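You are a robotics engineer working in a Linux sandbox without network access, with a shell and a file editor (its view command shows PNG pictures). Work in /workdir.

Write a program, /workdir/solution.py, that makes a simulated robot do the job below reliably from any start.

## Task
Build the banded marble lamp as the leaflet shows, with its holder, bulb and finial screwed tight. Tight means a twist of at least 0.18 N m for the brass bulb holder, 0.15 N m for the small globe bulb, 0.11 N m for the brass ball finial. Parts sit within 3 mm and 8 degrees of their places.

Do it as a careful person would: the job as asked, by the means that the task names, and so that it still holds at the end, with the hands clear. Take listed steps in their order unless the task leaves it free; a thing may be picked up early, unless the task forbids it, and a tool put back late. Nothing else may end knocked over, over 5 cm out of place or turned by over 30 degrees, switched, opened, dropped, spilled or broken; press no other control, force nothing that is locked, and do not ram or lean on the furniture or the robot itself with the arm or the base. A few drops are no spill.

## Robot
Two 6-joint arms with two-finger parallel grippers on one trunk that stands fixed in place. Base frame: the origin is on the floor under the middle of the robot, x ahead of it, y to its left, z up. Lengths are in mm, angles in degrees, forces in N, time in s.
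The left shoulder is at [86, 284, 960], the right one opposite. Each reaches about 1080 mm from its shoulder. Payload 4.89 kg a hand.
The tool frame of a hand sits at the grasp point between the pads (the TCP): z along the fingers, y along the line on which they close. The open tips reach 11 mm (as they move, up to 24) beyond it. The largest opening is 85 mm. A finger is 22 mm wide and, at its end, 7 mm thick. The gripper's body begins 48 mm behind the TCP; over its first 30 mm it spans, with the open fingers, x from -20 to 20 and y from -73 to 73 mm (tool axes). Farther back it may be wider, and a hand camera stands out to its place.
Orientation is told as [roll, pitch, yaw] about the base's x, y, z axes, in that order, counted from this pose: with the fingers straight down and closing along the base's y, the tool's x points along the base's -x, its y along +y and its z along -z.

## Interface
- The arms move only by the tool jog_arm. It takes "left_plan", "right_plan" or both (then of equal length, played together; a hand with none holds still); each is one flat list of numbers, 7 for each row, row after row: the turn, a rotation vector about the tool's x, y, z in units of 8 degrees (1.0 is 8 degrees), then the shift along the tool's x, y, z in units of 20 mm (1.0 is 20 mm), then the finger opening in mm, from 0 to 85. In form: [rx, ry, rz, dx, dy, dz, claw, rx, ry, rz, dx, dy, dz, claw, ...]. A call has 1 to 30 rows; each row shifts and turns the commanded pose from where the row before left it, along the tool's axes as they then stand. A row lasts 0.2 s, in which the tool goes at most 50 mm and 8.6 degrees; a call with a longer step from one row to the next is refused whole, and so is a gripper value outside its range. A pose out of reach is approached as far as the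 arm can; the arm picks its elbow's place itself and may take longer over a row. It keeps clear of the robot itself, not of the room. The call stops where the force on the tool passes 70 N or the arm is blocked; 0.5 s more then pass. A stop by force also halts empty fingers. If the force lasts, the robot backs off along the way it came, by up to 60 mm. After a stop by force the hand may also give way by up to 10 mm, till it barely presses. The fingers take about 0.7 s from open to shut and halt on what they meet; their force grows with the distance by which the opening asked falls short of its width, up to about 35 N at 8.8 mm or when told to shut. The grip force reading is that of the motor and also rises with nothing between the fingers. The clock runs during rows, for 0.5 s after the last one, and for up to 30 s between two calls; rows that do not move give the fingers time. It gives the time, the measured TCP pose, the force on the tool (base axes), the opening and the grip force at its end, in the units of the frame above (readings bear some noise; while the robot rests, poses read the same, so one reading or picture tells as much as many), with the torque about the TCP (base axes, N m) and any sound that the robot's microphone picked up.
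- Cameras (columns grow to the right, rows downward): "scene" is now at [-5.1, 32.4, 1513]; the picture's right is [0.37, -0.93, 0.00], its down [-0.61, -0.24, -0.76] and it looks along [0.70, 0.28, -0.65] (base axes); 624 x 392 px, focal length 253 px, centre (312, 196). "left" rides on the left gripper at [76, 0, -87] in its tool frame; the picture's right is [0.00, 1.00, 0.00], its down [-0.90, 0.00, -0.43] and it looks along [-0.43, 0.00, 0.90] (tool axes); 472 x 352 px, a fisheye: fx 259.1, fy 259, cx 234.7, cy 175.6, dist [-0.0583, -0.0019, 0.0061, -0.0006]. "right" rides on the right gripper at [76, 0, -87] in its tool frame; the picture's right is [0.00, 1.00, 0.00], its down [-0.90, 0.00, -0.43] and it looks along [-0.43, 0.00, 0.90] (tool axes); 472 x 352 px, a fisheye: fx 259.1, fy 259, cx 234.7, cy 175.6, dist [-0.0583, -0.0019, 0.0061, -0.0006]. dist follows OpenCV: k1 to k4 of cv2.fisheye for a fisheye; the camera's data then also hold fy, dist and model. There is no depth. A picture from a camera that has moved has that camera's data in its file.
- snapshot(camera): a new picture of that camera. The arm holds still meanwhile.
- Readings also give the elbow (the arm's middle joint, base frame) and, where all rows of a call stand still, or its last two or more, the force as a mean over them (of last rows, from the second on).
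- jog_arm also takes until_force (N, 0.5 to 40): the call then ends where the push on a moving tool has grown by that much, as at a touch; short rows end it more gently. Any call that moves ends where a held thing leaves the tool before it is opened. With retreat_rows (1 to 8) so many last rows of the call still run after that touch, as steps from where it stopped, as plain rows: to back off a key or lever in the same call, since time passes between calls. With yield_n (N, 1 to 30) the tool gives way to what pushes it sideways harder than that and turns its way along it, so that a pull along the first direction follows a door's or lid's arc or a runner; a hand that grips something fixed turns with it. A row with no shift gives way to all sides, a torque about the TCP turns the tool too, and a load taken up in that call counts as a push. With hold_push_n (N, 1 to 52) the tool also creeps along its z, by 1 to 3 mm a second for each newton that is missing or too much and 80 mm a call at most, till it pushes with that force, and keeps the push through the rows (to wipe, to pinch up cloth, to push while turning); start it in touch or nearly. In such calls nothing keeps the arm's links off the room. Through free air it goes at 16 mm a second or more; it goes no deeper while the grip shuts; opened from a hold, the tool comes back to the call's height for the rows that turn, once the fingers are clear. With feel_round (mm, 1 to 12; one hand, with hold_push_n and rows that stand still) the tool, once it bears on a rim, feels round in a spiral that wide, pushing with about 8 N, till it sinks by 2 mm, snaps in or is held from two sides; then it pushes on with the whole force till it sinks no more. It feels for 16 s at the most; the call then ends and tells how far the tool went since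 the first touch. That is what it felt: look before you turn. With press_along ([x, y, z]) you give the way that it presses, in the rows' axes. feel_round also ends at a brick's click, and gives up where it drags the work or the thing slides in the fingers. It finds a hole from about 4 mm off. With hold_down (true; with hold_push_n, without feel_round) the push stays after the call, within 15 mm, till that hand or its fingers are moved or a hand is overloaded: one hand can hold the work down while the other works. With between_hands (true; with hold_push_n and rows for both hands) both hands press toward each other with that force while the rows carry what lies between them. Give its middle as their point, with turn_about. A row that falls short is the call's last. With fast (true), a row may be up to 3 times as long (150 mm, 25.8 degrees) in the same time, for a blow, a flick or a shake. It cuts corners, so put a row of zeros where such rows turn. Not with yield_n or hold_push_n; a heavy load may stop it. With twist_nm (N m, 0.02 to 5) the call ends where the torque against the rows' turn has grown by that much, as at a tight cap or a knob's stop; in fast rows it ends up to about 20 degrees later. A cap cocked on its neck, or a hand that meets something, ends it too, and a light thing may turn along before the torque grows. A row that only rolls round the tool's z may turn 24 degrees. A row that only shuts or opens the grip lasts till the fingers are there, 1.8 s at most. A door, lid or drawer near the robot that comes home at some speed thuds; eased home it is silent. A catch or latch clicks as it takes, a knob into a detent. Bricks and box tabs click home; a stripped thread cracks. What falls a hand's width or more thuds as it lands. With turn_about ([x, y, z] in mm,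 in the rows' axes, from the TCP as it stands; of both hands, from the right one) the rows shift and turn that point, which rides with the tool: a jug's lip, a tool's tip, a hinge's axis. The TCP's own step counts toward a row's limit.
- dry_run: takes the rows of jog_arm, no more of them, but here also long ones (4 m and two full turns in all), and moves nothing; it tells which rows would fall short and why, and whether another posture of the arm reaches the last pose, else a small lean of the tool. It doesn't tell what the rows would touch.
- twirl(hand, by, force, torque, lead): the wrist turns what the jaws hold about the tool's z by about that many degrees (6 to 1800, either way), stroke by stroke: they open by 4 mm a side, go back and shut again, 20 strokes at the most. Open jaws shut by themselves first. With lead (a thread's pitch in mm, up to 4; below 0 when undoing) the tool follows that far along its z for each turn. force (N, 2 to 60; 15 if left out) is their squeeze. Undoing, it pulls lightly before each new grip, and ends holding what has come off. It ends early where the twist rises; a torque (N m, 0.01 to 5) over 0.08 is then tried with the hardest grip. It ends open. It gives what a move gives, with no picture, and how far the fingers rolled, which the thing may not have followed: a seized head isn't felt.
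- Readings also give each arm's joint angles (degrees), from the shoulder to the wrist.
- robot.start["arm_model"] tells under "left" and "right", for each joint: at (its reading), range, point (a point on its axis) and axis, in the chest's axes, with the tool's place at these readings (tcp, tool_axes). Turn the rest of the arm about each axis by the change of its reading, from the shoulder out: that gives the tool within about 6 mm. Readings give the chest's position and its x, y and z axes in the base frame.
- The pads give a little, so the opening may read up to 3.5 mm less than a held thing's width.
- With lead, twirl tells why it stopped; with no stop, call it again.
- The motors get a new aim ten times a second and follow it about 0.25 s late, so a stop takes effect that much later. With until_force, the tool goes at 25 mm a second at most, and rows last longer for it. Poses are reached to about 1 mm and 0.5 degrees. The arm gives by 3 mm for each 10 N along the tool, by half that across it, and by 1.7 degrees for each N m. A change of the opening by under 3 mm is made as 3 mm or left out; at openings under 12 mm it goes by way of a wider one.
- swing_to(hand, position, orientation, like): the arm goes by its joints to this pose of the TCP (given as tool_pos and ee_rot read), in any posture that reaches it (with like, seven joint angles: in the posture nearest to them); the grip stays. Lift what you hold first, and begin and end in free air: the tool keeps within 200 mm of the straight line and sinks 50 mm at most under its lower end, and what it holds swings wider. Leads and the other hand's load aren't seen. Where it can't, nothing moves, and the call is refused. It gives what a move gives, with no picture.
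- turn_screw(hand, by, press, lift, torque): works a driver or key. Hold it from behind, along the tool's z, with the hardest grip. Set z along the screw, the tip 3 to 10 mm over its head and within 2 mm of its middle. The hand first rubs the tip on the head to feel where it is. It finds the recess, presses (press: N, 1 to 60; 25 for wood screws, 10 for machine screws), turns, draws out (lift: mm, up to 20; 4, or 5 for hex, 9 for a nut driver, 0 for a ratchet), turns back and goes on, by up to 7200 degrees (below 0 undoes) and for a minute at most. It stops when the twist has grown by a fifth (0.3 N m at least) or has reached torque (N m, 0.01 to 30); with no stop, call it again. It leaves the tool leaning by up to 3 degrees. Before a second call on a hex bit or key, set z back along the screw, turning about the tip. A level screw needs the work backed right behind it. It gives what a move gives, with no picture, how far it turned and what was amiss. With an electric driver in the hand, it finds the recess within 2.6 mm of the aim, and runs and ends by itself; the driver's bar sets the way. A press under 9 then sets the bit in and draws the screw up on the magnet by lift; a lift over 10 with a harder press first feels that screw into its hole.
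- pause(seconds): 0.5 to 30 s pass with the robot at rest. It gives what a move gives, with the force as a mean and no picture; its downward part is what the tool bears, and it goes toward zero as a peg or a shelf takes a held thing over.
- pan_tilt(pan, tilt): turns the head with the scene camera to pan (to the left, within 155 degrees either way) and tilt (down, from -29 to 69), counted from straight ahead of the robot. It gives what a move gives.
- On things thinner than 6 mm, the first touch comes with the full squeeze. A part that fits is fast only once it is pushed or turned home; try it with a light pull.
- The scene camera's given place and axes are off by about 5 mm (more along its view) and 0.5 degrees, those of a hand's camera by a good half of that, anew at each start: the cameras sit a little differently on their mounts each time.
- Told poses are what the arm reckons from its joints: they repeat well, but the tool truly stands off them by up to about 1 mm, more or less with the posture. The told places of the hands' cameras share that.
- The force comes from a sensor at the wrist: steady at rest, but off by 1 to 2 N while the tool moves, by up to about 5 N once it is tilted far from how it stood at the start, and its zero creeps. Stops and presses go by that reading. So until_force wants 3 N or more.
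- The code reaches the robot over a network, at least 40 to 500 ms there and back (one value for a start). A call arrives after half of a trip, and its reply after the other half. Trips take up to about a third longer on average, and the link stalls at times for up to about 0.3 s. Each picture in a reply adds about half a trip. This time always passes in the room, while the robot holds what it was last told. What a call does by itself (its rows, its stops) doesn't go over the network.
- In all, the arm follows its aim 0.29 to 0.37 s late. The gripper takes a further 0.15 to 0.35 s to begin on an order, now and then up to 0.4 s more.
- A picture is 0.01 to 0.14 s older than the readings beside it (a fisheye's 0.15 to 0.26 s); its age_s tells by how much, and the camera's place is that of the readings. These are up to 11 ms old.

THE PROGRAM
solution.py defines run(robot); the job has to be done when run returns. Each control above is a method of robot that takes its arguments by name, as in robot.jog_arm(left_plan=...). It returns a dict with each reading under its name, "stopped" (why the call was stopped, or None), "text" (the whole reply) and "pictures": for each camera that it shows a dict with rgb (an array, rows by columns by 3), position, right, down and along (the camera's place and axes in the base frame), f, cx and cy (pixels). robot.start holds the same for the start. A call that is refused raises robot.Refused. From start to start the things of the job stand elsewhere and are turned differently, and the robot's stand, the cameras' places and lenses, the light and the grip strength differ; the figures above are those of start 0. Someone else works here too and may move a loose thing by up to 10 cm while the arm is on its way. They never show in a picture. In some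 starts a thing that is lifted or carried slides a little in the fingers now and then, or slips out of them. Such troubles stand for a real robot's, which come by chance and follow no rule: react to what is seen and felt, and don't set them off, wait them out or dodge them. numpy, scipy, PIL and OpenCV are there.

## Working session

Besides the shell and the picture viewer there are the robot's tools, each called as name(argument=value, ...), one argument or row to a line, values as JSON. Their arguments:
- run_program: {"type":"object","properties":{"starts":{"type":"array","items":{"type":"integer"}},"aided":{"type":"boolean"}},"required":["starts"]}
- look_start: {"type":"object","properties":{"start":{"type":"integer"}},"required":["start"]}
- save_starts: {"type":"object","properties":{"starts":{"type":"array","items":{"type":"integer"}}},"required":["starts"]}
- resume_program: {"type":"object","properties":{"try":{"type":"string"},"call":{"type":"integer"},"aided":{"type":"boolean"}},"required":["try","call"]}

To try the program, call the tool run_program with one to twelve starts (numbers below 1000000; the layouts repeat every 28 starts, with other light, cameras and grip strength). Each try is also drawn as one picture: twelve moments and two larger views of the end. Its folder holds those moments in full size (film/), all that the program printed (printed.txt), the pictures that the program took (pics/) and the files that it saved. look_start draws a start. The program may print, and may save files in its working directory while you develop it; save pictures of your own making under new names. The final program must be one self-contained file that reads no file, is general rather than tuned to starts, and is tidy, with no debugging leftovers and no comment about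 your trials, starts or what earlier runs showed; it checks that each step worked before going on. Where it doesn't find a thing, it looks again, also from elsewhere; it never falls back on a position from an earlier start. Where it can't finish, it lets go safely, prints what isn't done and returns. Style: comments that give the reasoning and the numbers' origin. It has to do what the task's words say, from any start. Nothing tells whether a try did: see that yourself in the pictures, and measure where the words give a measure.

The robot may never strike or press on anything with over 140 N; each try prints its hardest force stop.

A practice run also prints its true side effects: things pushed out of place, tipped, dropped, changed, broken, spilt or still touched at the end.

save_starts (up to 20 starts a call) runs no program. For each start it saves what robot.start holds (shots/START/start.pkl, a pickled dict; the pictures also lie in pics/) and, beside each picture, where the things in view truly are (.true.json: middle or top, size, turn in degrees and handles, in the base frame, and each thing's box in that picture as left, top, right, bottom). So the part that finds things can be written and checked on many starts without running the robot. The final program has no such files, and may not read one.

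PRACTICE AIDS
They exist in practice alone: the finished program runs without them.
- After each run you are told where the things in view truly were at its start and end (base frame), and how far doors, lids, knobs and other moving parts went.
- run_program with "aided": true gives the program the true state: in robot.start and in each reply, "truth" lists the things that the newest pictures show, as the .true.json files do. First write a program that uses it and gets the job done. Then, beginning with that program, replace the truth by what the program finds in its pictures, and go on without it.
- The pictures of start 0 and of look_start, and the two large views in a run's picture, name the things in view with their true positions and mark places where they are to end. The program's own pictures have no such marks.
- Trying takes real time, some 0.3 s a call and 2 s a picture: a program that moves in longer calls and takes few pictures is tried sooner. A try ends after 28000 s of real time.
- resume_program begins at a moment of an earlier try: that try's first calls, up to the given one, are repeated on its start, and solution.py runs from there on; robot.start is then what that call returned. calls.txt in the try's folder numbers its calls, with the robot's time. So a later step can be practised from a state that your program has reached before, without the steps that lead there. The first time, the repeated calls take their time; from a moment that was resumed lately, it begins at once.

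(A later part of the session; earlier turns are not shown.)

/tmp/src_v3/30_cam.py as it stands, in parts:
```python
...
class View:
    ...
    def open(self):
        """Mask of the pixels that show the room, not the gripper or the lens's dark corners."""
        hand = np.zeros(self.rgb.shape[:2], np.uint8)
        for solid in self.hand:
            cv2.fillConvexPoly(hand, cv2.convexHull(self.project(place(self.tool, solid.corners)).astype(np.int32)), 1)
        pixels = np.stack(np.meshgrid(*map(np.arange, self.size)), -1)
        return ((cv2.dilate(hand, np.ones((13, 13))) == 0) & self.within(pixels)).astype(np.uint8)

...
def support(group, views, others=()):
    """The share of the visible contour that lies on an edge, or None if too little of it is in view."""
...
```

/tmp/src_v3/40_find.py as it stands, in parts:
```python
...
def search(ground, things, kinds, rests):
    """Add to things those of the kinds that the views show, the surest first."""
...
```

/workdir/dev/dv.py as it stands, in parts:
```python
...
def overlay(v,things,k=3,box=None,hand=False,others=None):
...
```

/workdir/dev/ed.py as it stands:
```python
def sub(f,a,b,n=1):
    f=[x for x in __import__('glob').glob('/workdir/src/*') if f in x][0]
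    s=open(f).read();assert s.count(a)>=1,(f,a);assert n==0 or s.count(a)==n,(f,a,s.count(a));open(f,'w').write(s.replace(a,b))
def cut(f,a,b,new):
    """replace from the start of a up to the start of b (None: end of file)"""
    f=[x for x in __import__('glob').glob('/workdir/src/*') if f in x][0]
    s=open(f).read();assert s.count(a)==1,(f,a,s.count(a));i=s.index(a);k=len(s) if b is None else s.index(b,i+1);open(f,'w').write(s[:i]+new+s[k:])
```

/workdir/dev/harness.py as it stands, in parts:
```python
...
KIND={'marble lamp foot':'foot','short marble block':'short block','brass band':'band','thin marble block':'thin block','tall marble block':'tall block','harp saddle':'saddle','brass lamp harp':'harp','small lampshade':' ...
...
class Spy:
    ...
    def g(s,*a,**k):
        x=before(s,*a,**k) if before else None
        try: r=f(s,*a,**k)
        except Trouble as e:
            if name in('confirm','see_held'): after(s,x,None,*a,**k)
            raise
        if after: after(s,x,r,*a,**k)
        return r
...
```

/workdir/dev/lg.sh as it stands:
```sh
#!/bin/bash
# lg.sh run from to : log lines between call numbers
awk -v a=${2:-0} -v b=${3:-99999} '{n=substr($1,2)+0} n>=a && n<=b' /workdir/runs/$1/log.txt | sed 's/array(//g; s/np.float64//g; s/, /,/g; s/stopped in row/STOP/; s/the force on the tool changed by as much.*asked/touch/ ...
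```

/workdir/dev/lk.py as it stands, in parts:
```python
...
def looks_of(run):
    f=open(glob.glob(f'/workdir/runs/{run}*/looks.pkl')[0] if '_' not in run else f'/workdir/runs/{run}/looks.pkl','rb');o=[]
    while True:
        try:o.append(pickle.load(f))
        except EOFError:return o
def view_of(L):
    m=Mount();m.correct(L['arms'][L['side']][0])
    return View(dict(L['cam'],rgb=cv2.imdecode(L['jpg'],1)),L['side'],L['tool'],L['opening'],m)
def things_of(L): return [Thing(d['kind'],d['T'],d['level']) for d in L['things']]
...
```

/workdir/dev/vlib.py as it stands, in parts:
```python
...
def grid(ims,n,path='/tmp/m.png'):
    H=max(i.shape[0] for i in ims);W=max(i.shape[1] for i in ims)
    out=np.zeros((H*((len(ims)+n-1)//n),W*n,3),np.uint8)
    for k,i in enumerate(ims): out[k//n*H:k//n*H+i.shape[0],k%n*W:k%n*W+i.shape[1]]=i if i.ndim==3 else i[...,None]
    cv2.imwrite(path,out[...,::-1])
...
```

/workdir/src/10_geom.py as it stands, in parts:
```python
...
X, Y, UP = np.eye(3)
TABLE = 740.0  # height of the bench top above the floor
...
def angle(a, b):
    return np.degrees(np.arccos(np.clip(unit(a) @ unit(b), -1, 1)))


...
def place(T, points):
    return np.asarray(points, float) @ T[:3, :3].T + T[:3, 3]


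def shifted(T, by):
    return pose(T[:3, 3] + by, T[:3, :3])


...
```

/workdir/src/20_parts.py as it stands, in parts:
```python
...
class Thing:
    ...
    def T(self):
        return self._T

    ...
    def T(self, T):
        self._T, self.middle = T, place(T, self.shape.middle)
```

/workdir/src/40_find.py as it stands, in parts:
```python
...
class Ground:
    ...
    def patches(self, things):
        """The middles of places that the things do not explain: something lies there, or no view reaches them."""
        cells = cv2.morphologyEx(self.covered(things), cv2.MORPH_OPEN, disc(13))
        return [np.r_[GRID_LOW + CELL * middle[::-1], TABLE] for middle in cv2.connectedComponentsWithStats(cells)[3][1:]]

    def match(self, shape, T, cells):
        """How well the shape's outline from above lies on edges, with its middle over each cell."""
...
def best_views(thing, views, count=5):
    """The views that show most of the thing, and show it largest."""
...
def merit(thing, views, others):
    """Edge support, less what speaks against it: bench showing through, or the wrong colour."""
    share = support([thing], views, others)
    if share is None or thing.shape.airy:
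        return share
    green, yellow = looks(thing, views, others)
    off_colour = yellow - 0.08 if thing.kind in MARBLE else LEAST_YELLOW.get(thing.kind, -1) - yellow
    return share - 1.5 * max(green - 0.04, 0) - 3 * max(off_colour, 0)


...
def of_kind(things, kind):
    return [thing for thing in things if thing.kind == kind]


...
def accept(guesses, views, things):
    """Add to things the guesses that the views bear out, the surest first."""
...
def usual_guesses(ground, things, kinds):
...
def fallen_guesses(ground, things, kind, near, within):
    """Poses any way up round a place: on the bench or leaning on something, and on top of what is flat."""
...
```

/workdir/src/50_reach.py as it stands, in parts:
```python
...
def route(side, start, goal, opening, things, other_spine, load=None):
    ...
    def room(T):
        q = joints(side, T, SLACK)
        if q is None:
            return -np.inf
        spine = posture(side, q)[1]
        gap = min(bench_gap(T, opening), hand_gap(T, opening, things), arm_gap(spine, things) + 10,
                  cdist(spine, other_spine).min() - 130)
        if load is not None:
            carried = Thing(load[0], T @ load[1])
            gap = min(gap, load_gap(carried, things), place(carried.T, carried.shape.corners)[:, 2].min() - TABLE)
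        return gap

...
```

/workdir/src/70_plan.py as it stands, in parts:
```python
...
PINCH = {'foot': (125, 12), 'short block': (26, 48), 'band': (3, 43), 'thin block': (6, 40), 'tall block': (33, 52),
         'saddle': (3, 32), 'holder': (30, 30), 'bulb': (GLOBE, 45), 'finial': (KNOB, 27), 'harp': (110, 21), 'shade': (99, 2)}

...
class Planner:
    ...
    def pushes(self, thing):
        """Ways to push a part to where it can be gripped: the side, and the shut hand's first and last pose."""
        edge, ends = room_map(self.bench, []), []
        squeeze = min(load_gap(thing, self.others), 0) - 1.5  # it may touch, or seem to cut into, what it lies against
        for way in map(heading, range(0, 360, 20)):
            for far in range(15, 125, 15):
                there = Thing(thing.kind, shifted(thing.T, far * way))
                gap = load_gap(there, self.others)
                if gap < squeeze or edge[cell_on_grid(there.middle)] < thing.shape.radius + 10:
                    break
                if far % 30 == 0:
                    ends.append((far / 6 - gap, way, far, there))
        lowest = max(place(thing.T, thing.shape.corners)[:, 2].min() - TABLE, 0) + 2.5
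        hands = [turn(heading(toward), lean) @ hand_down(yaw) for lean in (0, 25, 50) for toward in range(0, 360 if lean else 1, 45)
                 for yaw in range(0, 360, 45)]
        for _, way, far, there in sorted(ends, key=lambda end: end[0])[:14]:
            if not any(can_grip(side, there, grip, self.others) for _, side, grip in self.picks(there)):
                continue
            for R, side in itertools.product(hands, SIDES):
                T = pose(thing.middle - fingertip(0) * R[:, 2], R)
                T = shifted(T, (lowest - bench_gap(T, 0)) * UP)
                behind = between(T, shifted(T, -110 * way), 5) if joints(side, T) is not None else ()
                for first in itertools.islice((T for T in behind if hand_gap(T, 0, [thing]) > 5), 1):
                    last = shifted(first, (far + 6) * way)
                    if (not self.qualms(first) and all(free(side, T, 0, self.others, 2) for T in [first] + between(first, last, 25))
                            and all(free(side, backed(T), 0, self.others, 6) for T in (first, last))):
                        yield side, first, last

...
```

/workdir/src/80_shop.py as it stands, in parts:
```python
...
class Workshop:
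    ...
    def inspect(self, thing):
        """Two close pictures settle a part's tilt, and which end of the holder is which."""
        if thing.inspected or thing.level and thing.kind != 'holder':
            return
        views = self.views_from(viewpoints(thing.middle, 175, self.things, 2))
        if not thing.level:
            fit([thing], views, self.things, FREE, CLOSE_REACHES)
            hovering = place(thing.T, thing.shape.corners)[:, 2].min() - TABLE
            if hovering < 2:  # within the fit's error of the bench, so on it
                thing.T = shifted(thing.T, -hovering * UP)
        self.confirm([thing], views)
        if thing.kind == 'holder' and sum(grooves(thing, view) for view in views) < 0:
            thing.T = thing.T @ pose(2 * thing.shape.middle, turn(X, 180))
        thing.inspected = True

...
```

```bash
cd /workdir/dev; bash lg.sh 022_start51 542 549 190; bash lg.sh 022_start51 611 616 190;  bash lg.sh 022_start51 812 817 190; bash lg.sh 022_start51 262 266 190; echo; grep -n -B9 "fingers shut to 5.6" ../runs/022_start46/log.txt | cut -c1-190;  grep -B3 "TROUBLE the shade has been moved" ../runs/022_start4[36]/log.txt | cut -c1-220; grep -B4 "TROUBLE the saddle did not" ../runs/022_start42/log.txt | cut -c1-190 | head -6
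```

```text
[542 1599s]     look
[542 1599s]   confirm saddle 1 moved [ 0.5 -0.5 -0. ] [-0.  -0.  -0.1] sup 0.8 err [ 0.8 -0.  -0. ] tilt 0/0 yaw 0.1 
[543 1602s]     jog_a l 8 {'until_force': 5.0} [662.7,260.2,783.2] [-0.1,-0.2,110.1] F [1.4,0.2,-1.0] T [-0.03,0.21,0.02] w 46.3  
[544 1604s]     jog_a l 4 {'until_force': 5.0} [663.1,259.6,765.6] [0.0,0.3,110.1] F [1.1,0.0,-1.2] T [0.0,0.15,0.01] w 46.3  
[545 1606s]     jog_a l 3  [663.1,259.7,765.6] [0.0,0.3,110.1] F [1.4,0.5,-0.8] T [-0.05,0.17,0.01] w 32.0  
[546 1608s]     jog_a l 5 {'until_force': 9} [662.6,259.5,788.1] [-0.1,0.3,110.1] F [1.4,0.2,-2.1] T [-0.04,0.21,-0.01] w 32.0  
[547 1610s]     jog_a l 4  [662.7,259.6,820.6] [-0.1,0.3,110.1] F [1.0,-0.1,-2.7] T [0.02,0.16,-0.01] w 32.0  
[547 1610s] MATE saddle
[548 1616s]     jog_a l 30  [755.1,73.1,946.5] [0.3,0.2,31.4] F [0.8,0.5,-1.1] T [-0.08,0.13,0.0] w 0.0 STOP 26 (left hand): the held thing left the tool; the commanded  {'heard': 'thud'}
[548 1616s] TROUBLE the saddle has slipped out
[548 1616s] CKPT 8  cpu 195
[549 1618s]     jog_a l 3  [755.2,72.8,946.3] [0.2,0.2,31.4] F [1.0,0.6,-1.3] T [-0.1,0.16,0.01] w 23.9  
[611 1849s]     jog_a r 1  [717.9,91.5,820.8] [-0.1,0.1,144.1] F [0.7,0.3,0.5] T [-0.01,0.12,0.0] w 46.0  
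[612 1849s]     look
[612 1849s]   confirm saddle 1 moved [ 0.2 -0.5 -0. ] [-0.  -0.  -0.1] sup 0.85 err [-0.   0.1 -0. ] tilt 0/0 yaw 0.4 
[613 1852s]     jog_a r 8 {'until_force': 5.0} [714.8,92.0,783.6] [0.0,0.1,144.6] F [0.6,0.6,0.8] T [-0.05,0.1,0.01] w 46.0  
[614 1854s]     jog_a r 4 {'until_force': 5.0} [714.8,92.1,764.9] [0.0,0.1,144.6] F [0.4,0.4,1.3] T [-0.02,0.07,0.01] w 46.0  
[615 1856s]     jog_a r 3  [714.7,92.1,765.1] [0.0,0.1,144.4] F [0.5,0.4,1.0] T [-0.04,0.13,0.02] w 32.0  
[616 1858s]     jog_a r 5 {'until_force': 9} [714.4,91.8,786.6] [0.0,0.1,144.4] F [0.7,0.4,0.8] T [-0.04,0.11,-0.03] w 21.6 STOP 5 (right hand): the held thing left the tool; the commanded  
[616 1858s] TROUBLE the saddle has slipped out
[616 1858s] CKPT 8  cpu 247
[812 2563s]     jog_a l 29  [762.5,98.8,820.3] [0.0,0.1,-84.2] F [0.8,-0.2,-1.1] T [0.04,0.11,0.0] w 46.3  
[813 2563s]     look
[813 2563s]   confirm saddle 1 moved [-0.1  0.2 -0. ] [0. 0. 0.] sup 0.78 err [-0.2  0.8 -0. ] tilt 0/0 yaw 0.1 
[814 2566s]     jog_a l 8 {'until_force': 5.0} [762.6,98.6,783.2] [0.0,0.1,-83.7] F [0.5,0.0,-0.7] T [0.0,0.05,-0.01] w 46.3  
[815 2568s]     jog_a l 4 {'until_force': 5.0} [763.2,98.7,765.4] [0.0,0.1,-83.7] F [1.1,0.2,-1.1] T [-0.02,0.16,-0.01] w 46.3  
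[816 2570s]     jog_a l 3  [763.1,98.7,765.7] [0.1,-0.2,-84.0] F [1.0,-0.5,-0.4] T [0.07,0.13,-0.01] w 32.0  
[817 2571s]     jog_a l 5 {'until_force': 9} [762.8,98.7,782.5] [0.1,-0.3,-84.0] F [0.8,-0.5,-0.9] T [0.08,0.11,-0.02] w 0.0 STOP 5 (left hand): the held thing left the tool; the commanded p
[817 2571s] TROUBLE the saddle has slipped out
[817 2571s] CKPT 8  cpu 421
[262 798s]     look
[262 798s]   confirm thin block 1 moved [0.6 0.1 0. ] [0. 0. 0.] sup 0.82 err [-0.4  0.1  0. ] tilt 0/0 yaw -0.5 
[262 798s] CKPT 0  cpu 110
[262 798s] PICK finial right lean 4 w 27 [ 819.3 -166.9  752.2]
[263 808s]     jog_a r 30  [804.6,-173.3,917.7] [0.1,-32.0,24.0] F [2.0,0.5,-0.3] T [-0.05,0.27,0.02] w 40.8  
[264 811s]     jog_a r 7  [804.4,-172.9,826.3] [-0.1,-29.0,23.8] F [3.6,2.5,12.5] T [-0.82,1.86,-0.15] w 40.8  
[265 811s]     look
[265 811s]   confirm finial 1 moved [-0.9 -0.6 -0. ] [-0.   0.  -1.4] sup 0.66 err [-0.8 -1.1  0.2] tilt 83/81 yaw 20.1 
[266 813s]     jog_a r 9 {'until_force': 5.0} [804.0,-173.0,824.4] [-0.1,-28.2,23.8] F [1.9,1.0,0.5] T [-0.13,0.33,-0.07] w 40.8 STOP 3 (right hand): touch
[266 813s] TROUBLE the fingers met something at the finial
[266 813s] CKPT 0  cpu 113

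179-[138 410s] PICK shade right lean 3 w 2 [1069.8  -74.8  794. ]
180-[139 420s]     jog_a l 30  [499.5, 501.0, 1098.5] [-0.1, -0.2, 0.1] F [-0.1, 0.1, 0.1] T [-0.04, 0.0, 0.0] w 58.5  
181-[140 421s]     jog_a l 2  [499.6, 500.9, 1098.5] [0.0, -0.2, 0.1] F [0.0, -0.1, 0.1] T [-0.02, 0.01, 0.0] w 58.5  
182-[141 428s]     jog_a r 28  [999.2, -45.4, 905.0] [0.1, 38.7, -119.1] F [0.7, 0.2, -0.3] T [-0.02, 0.0, 0.05] w 23.5  
183-[142 428s]     look
184-[142 428s]   confirm shade 1 moved [0.7 0.3 0. ] [-0.  -0.  -2.5] sup 0.81 err [-0.5  0.4  0. ] tilt 0/0 yaw 29.2 
185-[143 431s]     jog_a r 8 {'until_force': 5.0} [1002.0, -42.9, 868.6] [-0.1, 38.6, -121.8] F [0.1, 0.0, -0.3] T [0.0, -0.08, 0.02] w 23.5  
186-[144 432s]     jog_a r 4 {'until_force': 5.0} [1001.8, -42.9, 850.8] [-0.1, 38.6, -121.8] F [0.5, -0.1, -0.4] T [0.01, -0.04, 0.05] w 23.5  
187-[145 434s]     jog_a r 3  [1001.9, -42.8, 849.8] [-0.4, 38.6, -121.9] F [-0.2, 0.4, -0.5] T [0.09, -0.01, 0.02] w 5.6  
188:[145 434s] TROUBLE the fingers shut to 5.6 mm on the shade
../runs/022_start43/log.txt-[41 163s]     jog_a l 17  [834.9, 194.5, 822.5] [0.2, -38.5, -18.1] F [-0.5, 0.3, -2.0] T [-0.04, -0.26, -0.02] w 44.5  
../runs/022_start43/log.txt-[42 163s]     look
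../runs/022_start43/log.txt-[42 163s]   confirm holder 1 moved [0.2 0.6 0. ] [-0. -0.  1.] sup 0.64 err [ 0.1  0.4 -0.3] tilt 90/90 yaw -0.3 
../runs/022_start43/log.txt:[42 163s] TROUBLE the shade has been moved
--
../runs/022_start46/log.txt-[72 232s]     jog_a r 26  [695.2, -143.0, 821.9] [-0.3, -38.3, -67.6] F [-0.8, 1.1, 0.3] T [-0.09, -0.05, 0.1] w 43.7  
../runs/022_start46/log.txt-[73 232s]     look
../runs/022_start46/log.txt-[73 232s]   confirm holder 1 moved [-2.5 -1.9  0. ] [-0.  -0.   0.8] sup 0.65 err [ 0.1 -0.6 -1.1] tilt 90/90 yaw 9.3 
../runs/022_start46/log.txt:[73 232s] TROUBLE the shade has been moved
[44 150s]   held moved [ 0.1 -0.1 -0.6] [ 0.1 -0.3 -0.2] sup 0.79 0.84 err [-0.6  0.8 -1.1] tilt 2/3 yaw -0.3
[45 152s]     jog_a r 4 {'until_force': 5.0} [748.2, -385.3, 836.2] [0.3, 34.7, -155.0] F [0.7, -1.0, -2.8] T [0.12, -0.04, 0.08] w 12.0 stopped in row 1 (right hand): the force on the tool 
[46 152s]     look
[46 152s]   held moved [ 0.1 -0.1  0. ] [-0.   0.  -0.1] sup 0.8 0.82 err [-0.3  0.4 -1.5] tilt 4/4 yaw 0.5
[46 152s] TROUBLE the saddle did not meet the bench where it should
--
```

```bash
cd /workdir/dev; bash lg.sh 022_start42 37 62 200 | grep -v "look$\|CKPT"; python3 lk.py 022_start42 46 022_start41 651 -k 1.6
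```

```text
[37 133s]   confirm saddle 1 moved [0.5 1.3 0. ] [ 0.   0.  -0.2] sup 0.75 err [-0.2  1.2  0. ] tilt 0/0 yaw -0.3 
[38 136s]     jog_a r 8 {'until_force': 5.0} [733.1,278.4,793.5] [-0.1,38.6,-101.1] F [-2.0,-0.1,-2.8] T [0.24,-0.27,-0.14] w 25.5  
[39 138s]     jog_a r 4 {'until_force': 5.0} [731.8,279.3,774.4] [-0.1,38.6,-101.6] F [-2.0,-0.2,-2.8] T [0.25,-0.27,-0.13] w 25.5  
[40 140s]     jog_a r 3  [731.7,279.3,774.2] [-0.2,38.6,-101.7] F [-2.0,-0.3,-2.8] T [0.3,-0.22,-0.12] w 12.0  
[41 142s]     jog_a r 5 {'until_force': 9} [731.8,279.5,796.2] [-0.1,38.6,-101.6] F [-2.0,0.0,-4.6] T [0.26,-0.33,-0.16] w 12.0  
[42 144s]     jog_a r 4  [731.5,279.8,829.0] [-0.1,38.6,-101.6] F [-2.4,-0.8,-4.6] T [0.34,-0.36,-0.2] w 12.0  
[42 144s] PUT [ 740. -350.  740.] [0. 0. 1.]
[43 150s]     jog_a r 25  [747.6,-384.3,837.3] [0.0,36.0,-155.1] F [1.5,8.3,15.0] T [-0.63,1.35,-0.61] w 12.0  {'heard': 'thud,thud'}
[44 150s]   held moved [ 0.1 -0.1 -0.6] [ 0.1 -0.3 -0.2] sup 0.79 0.84 err [-0.6  0.8 -1.1] tilt 2/3 yaw -0.3
[45 152s]     jog_a r 4 {'until_force': 5.0} [748.2,-385.3,836.2] [0.3,34.7,-155.0] F [0.7,-1.0,-2.8] T [0.12,-0.04,0.08] w 12.0 STOP 1 (right hand): touch
[46 152s]   held moved [ 0.1 -0.1  0. ] [-0.   0.  -0.1] sup 0.8 0.82 err [-0.3  0.4 -1.5] tilt 4/4 yaw 0.5
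[46 152s] TROUBLE the saddle did not meet the bench where it should
[46 152s] PUT [ 720. -330.  740.] [0. 0. 1.]
[47 156s]     jog_a r 11  [750.6,-348.1,829.8] [0.6,38.8,-106.9] F [-2.0,-0.5,-4.8] T [0.32,-0.35,-0.14] w 12.0  
[48 156s]   held moved [ 0.1 -0.1  0.2] [ 0.1 -0.  -0.1] sup 0.81 0.82 err [-0.5  1.1 -1.1] tilt 1/0 yaw 0.3
[49 159s]     jog_a r 4 {'until_force': 5.0} [750.6,-349.0,803.9] [0.0,38.7,-107.2] F [-1.9,-0.8,-3.2] T [0.34,-0.36,-0.13] w 12.0 STOP 4 (right hand): touch
[50 159s]   held moved [ 0. -0. -0.] [-0.1  0.1 -0. ] sup 0.84 0.85 err [ 0.3  1.2 -0.8] tilt 0/1 yaw 0.3
[50 159s] TROUBLE the saddle did not meet the bench where it should
[51 161s]     jog_a r 3 {'until_force': 25} [750.4,-348.9,818.7] [0.0,38.6,-107.2] F [-2.1,-0.3,-4.7] T [0.28,-0.34,-0.16] w 12.0  
[51 161s] PUT [ 690. -350.  740.] [0. 0. 1.]
[52 164s]     jog_a r 10  [725.1,-342.9,830.1] [0.0,38.1,-63.6] F [-2.2,0.5,-3.5] T [0.1,-0.19,-0.14] w 12.0  
[53 164s]   held moved [-0.   0.1 -0.5] [0.2 0.1 0. ] sup 0.81 0.82 err [-1.  -0.1 -1.2] tilt 0/1 yaw -0.0
[54 167s]     jog_a r 3 {'until_force': 5.0} [725.7,-342.9,804.1] [0.0,38.1,-63.6] F [-2.7,0.6,-1.3] T [0.1,-0.22,-0.14] w 12.0 STOP 3 (right hand): touch
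[55 167s]   held moved [ 0.1  0.  -0.1] [0.2 0.1 0. ] sup 0.8 0.82 err [-0.3 -0.  -1.3] tilt 0/0 yaw 0.0
[55 167s] TROUBLE the saddle did not meet the bench where it should
[56 169s]     jog_a r 3 {'until_force': 25} [725.0,-342.6,819.4] [0.0,38.1,-63.7] F [-2.8,0.5,-3.6] T [0.1,-0.27,-0.21] w 12.0  
[56 169s] PUT [ 810. -370.  740.] [0. 0. 1.]
[57 173s]     jog_a r 18  [815.7,-405.0,830.2] [-0.1,37.9,-156.1] F [-0.7,-0.8,-3.7] T [0.12,-0.28,0.07] w 12.0  
[58 173s]   held moved [-0.  -0.1  0.2] [-0.   0.1 -0. ] sup 0.87 0.88 err [-0.1  0.2 -1.1] tilt 0/1 yaw -0.4
[59 177s]     jog_a r 3 {'until_force': 5.0} [815.8,-405.3,785.6] [0.0,37.9,-156.1] F [-0.2,-0.7,-3.3] T [0.12,-0.2,0.07] w 12.0  
[60 179s]     jog_a r 7 {'until_force': 5.0} [816.4,-405.5,774.2] [0.0,38.0,-156.1] F [-0.5,-1.0,-1.7] T [0.11,-0.31,0.05] w 12.0 STOP 6 (right hand): touch
[61 181s]     jog_a r 3  [816.4,-405.5,774.3] [0.1,38.0,-156.1] F [-0.5,-0.6,-2.5] T [0.15,-0.24,0.06] w 26.4  
[62 183s]     jog_a r 6  [816.3,-405.1,829.6] [0.1,38.0,-156.1] F [-0.5,-1.4,-2.7] T [0.25,-0.25,0.08] w 26.1  
```

View /tmp/m.png

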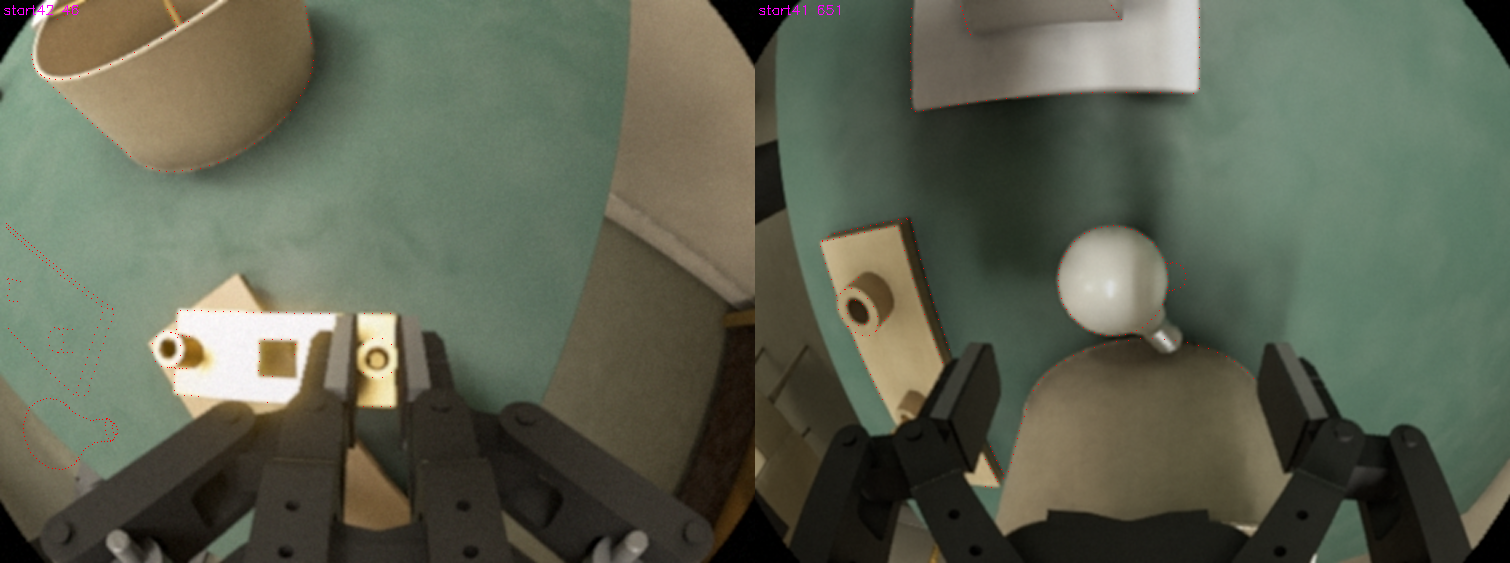

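```bash
cd /workdir/dev; python3 - <<'E'
from ed import *
sub('40_find','''    """Edge support, less what speaks against it: bench showing through, or the wrong colour."""
    share = support([thing], views, others)
    if share is None or thing.shape.airy:
        return share
''','''    """Edge support, less what speaks against it: a corner inside the bench, bench showing through, or the wrong colour."""
    share = support([thing], views, others)
    if share is None:
        return None
    share -= 0.08 * max(-thing.clearance - 2, 0)
    if thing.shape.airy:
        return share
''')
sub('20_parts',"""        self._T, self.middle = T, place(T, self.shape.middle)
""","""        self._T, self.middle = T, place(T, self.shape.middle)

    @property
    def clearance(self):
        \"\"\"The height of its lowest corner over the bench.\"\"\"
        return (self.shape.corners @ self.T[2, :3]).min() + self.T[2, 3] - TABLE
""")
sub('80_shop',"""            hovering = place(thing.T, thing.shape.corners)[:, 2].min() - TABLE
            if hovering < 2:  # within the fit's error of the bench, so on it
                thing.T = shifted(thing.T, -hovering * UP)
""","""            if thing.clearance < 2:  # within the fit's error of the bench, so on it
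                thing.T = shifted(thing.T, -thing.clearance * UP)
""")
sub('50_reach',"place(carried.T, carried.shape.corners)[:, 2].min() - TABLE)","carried.clearance)")
sub('70_plan',"max(place(thing.T, thing.shape.corners)[:, 2].min() - TABLE, 0) + 2.5","max(thing.clearance, 0) + 2.5")
sub('70_plan',"'shade': (99, 2)}","'shade': (99, 4)}")
E
cat > t39.py <<'E'
"""replay hunts: t39.py run[:n] ..."""
from lk import *
import re,dv
np.set_printoptions(precision=1)
ims=[]
for a in sys.argv[1:]:
  for d in sorted(glob.glob(f'/workdir/runs/{a.split(":")[0]}*')):
    run=d.split('/')[-1];LL=None;ck=0
    for l in open(d+'/log.txt'):
        n=re.match(r'\[(\d+)',l)
        if not n:continue
        n=int(n.group(1))
        if 'CKPT' in l:ck=n
        m=re.search(r'HUNT (\w+( block)?)',l)
        if not m or m.group(1)=='harp' and run<'023' or ':' in a and str(n) not in a.split(':')[1:]:continue
        kind=m.group(1);LL=LL or looks_of(run);mine=[L for L in LL if ck<L['n']<=n];V=[view_of(L) for L in mine];TH=things_of(mine[-1])
        k=next((i for i in range(1,len(mine)) if mine[i-1]['side']=='right' and np.hypot(*(mine[i-1]['tool'][:2,3]-(790,-280)))<9),13)
        tr=[t for L in mine for t in L['truth'] if KIND.get(t['name'])==kind and all(np.linalg.norm(x.middle-t['centre'])>5 for x in of_kind(TH,kind))]
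        if not tr or tr[-1]['centre'][2]<700:continue
        tr=tr[-1];c=np.array(tr['centre']);close=[v for v in V[k:] if np.linalg.norm(v.T[:3,3]-c)<330]
        g0=Ground(V[:k]);near=min([np.linalg.norm((p-c)[:2]) for p in g0.patches(TH)]+[999]);g=Ground(V[:k]+close)
        t0=time.process_time();G=fallen_guesses(g,TH,kind,c+[10,-10,0],10 if near<30 else 100)+usual_guesses(g,TH,[kind]);m=len(TH);accept(G,g.views,TH)
        G=sorted(G,key=lambda x:-(x.score or 0));ok=len(TH)>m;x=TH[-1] if ok else G[0]
        second=[y for y in G if np.linalg.norm(y.middle-x.middle)>2.5 or abs(angle(y.T[:3,2],UP)-angle(x.T[:3,2],UP))>8][:1]
        print(run[-2:],n,kind,f'patch {near:.0f} close {len(close)} {time.process_time()-t0:.0f}s',ok,round(x.score,2),x.middle-c,f"tilt {angle(x.T[:3,2],UP):.0f}/{tr['tilt']}",'next',[round(float(y.score or 0),2) for y in second],flush=True)
        for v in best_views(x,g.views,3):ims.append(overlay(v,[x],3,(c,60),others=TH))
grid(ims[:18],6)
E
export OMP_NUM_THREADS=1 OPENBLAS_NUM_THREADS=1; python3 t39.py 022_start41 > /tmp/a.txt & python3 t39.py 022_start51:1000:939:398 022_start43:549:179; wait; cat /tmp/a.txt
```

```text
51 398 short block patch 12 close 12 13s True 0.74 [-0.2  0.3 -0.4] tilt 17/17 next [0.46]
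51 939 saddle patch 3 close 12 18s True 0.74 [ 0.4  0.7 -0.5] tilt 118/119 next [0.34]
51 1000 saddle patch 6 close 6 11s True 0.78 [ 0.3  0.7 -0.9] tilt 91/90 next [0.36]
43 179 bulb patch 2 close 12 8s True 0.51 [ 0.7  0.  -0. ] tilt 180/180 next [0.38]
43 549 bulb patch 5 close 15 10s False 0.31 [-2.3 -1.2  0.8] tilt 165/155 next [0.29]
41 150 bulb patch 9 close 9 7s True 0.65 [-0.1  0.3 -0.7] tilt 78/78 next [0.55]
41 407 holder patch 3 close 13 5s True 0.64 [ 0.2  0.4 -0.4] tilt 1/0 next [0.29]
41 535 bulb patch 7 close 13 10s True 0.6 [ 0.7 -0.2 -0.8] tilt 69/71 next [0.54]
41 646 bulb patch 4 close 15 9s True 0.65 [ 0.5 -0.5  1.7] tilt 89/78 next [0.63]
41 727 bulb patch 4 close 15 9s True 0.7 [-1.1 -1.6  2.2] tilt 91/78 next [0.51]
41 808 bulb patch 5 close 16 10s True 0.69 [ 0.5 -0.4  0.2] tilt 82/78 next [0.63]
41 888 bulb patch 5 close 15 9s True 0.7 [ 0.5  0.5 -2.7] tilt 70/78 next [0.64]
```

```bash
cd /workdir; wc -l src/*; ls dev; ls runs | tail -20
```

```text
   241 src/10_geom.py
    79 src/20_parts.py
   309 src/30_cam.py
   310 src/40_find.py
   238 src/50_reach.py
   114 src/60_arm.py
   341 src/70_plan.py
   245 src/80_shop.py
   430 src/90_job.py
  2307 total
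build.sh
ck.py
dv.py
e1.py
e2.py
e3.py
e4.py
e5.py
ed.py
geo0.pkl
geo1.py
geo2.py
harness.py
kin.py
lg.sh
lk.py
m0.pkl
map.py
map2.py
sim.py
simall.sh
sum.py
t1.py
t10.py
t11.py
t12.py
t13.py
t14.py
t15.py
t16.py
t17.py
t18.py
t19.py
t2.py
t20.py
t21.py
t22.py
t23.py
t24.py
t25.py
t26.py
t27.py
t28.py
t29.py
t3.py
t30.py
t31.py
t32.py
t33.py
t34.py
t35.py
t36.py
t37.py
t38.py
t39.py
t4.py
t5.py
t6.py
t6b.py
t7.py
t8.py
t9.py
vlib.py
why.py
x_cwd.py
x_drop.py
x_h.py
x_stack.py
x_t.py
xlib.py
020_start33
020_start34
020_start35
020_start36
020_start37
020_start38
020_start39
021_start41
022_start40
022_start41
022_start42
022_start43
022_start44
022_start45
022_start46
022_start47
022_start48
022_start49
022_start50
022_start51
```

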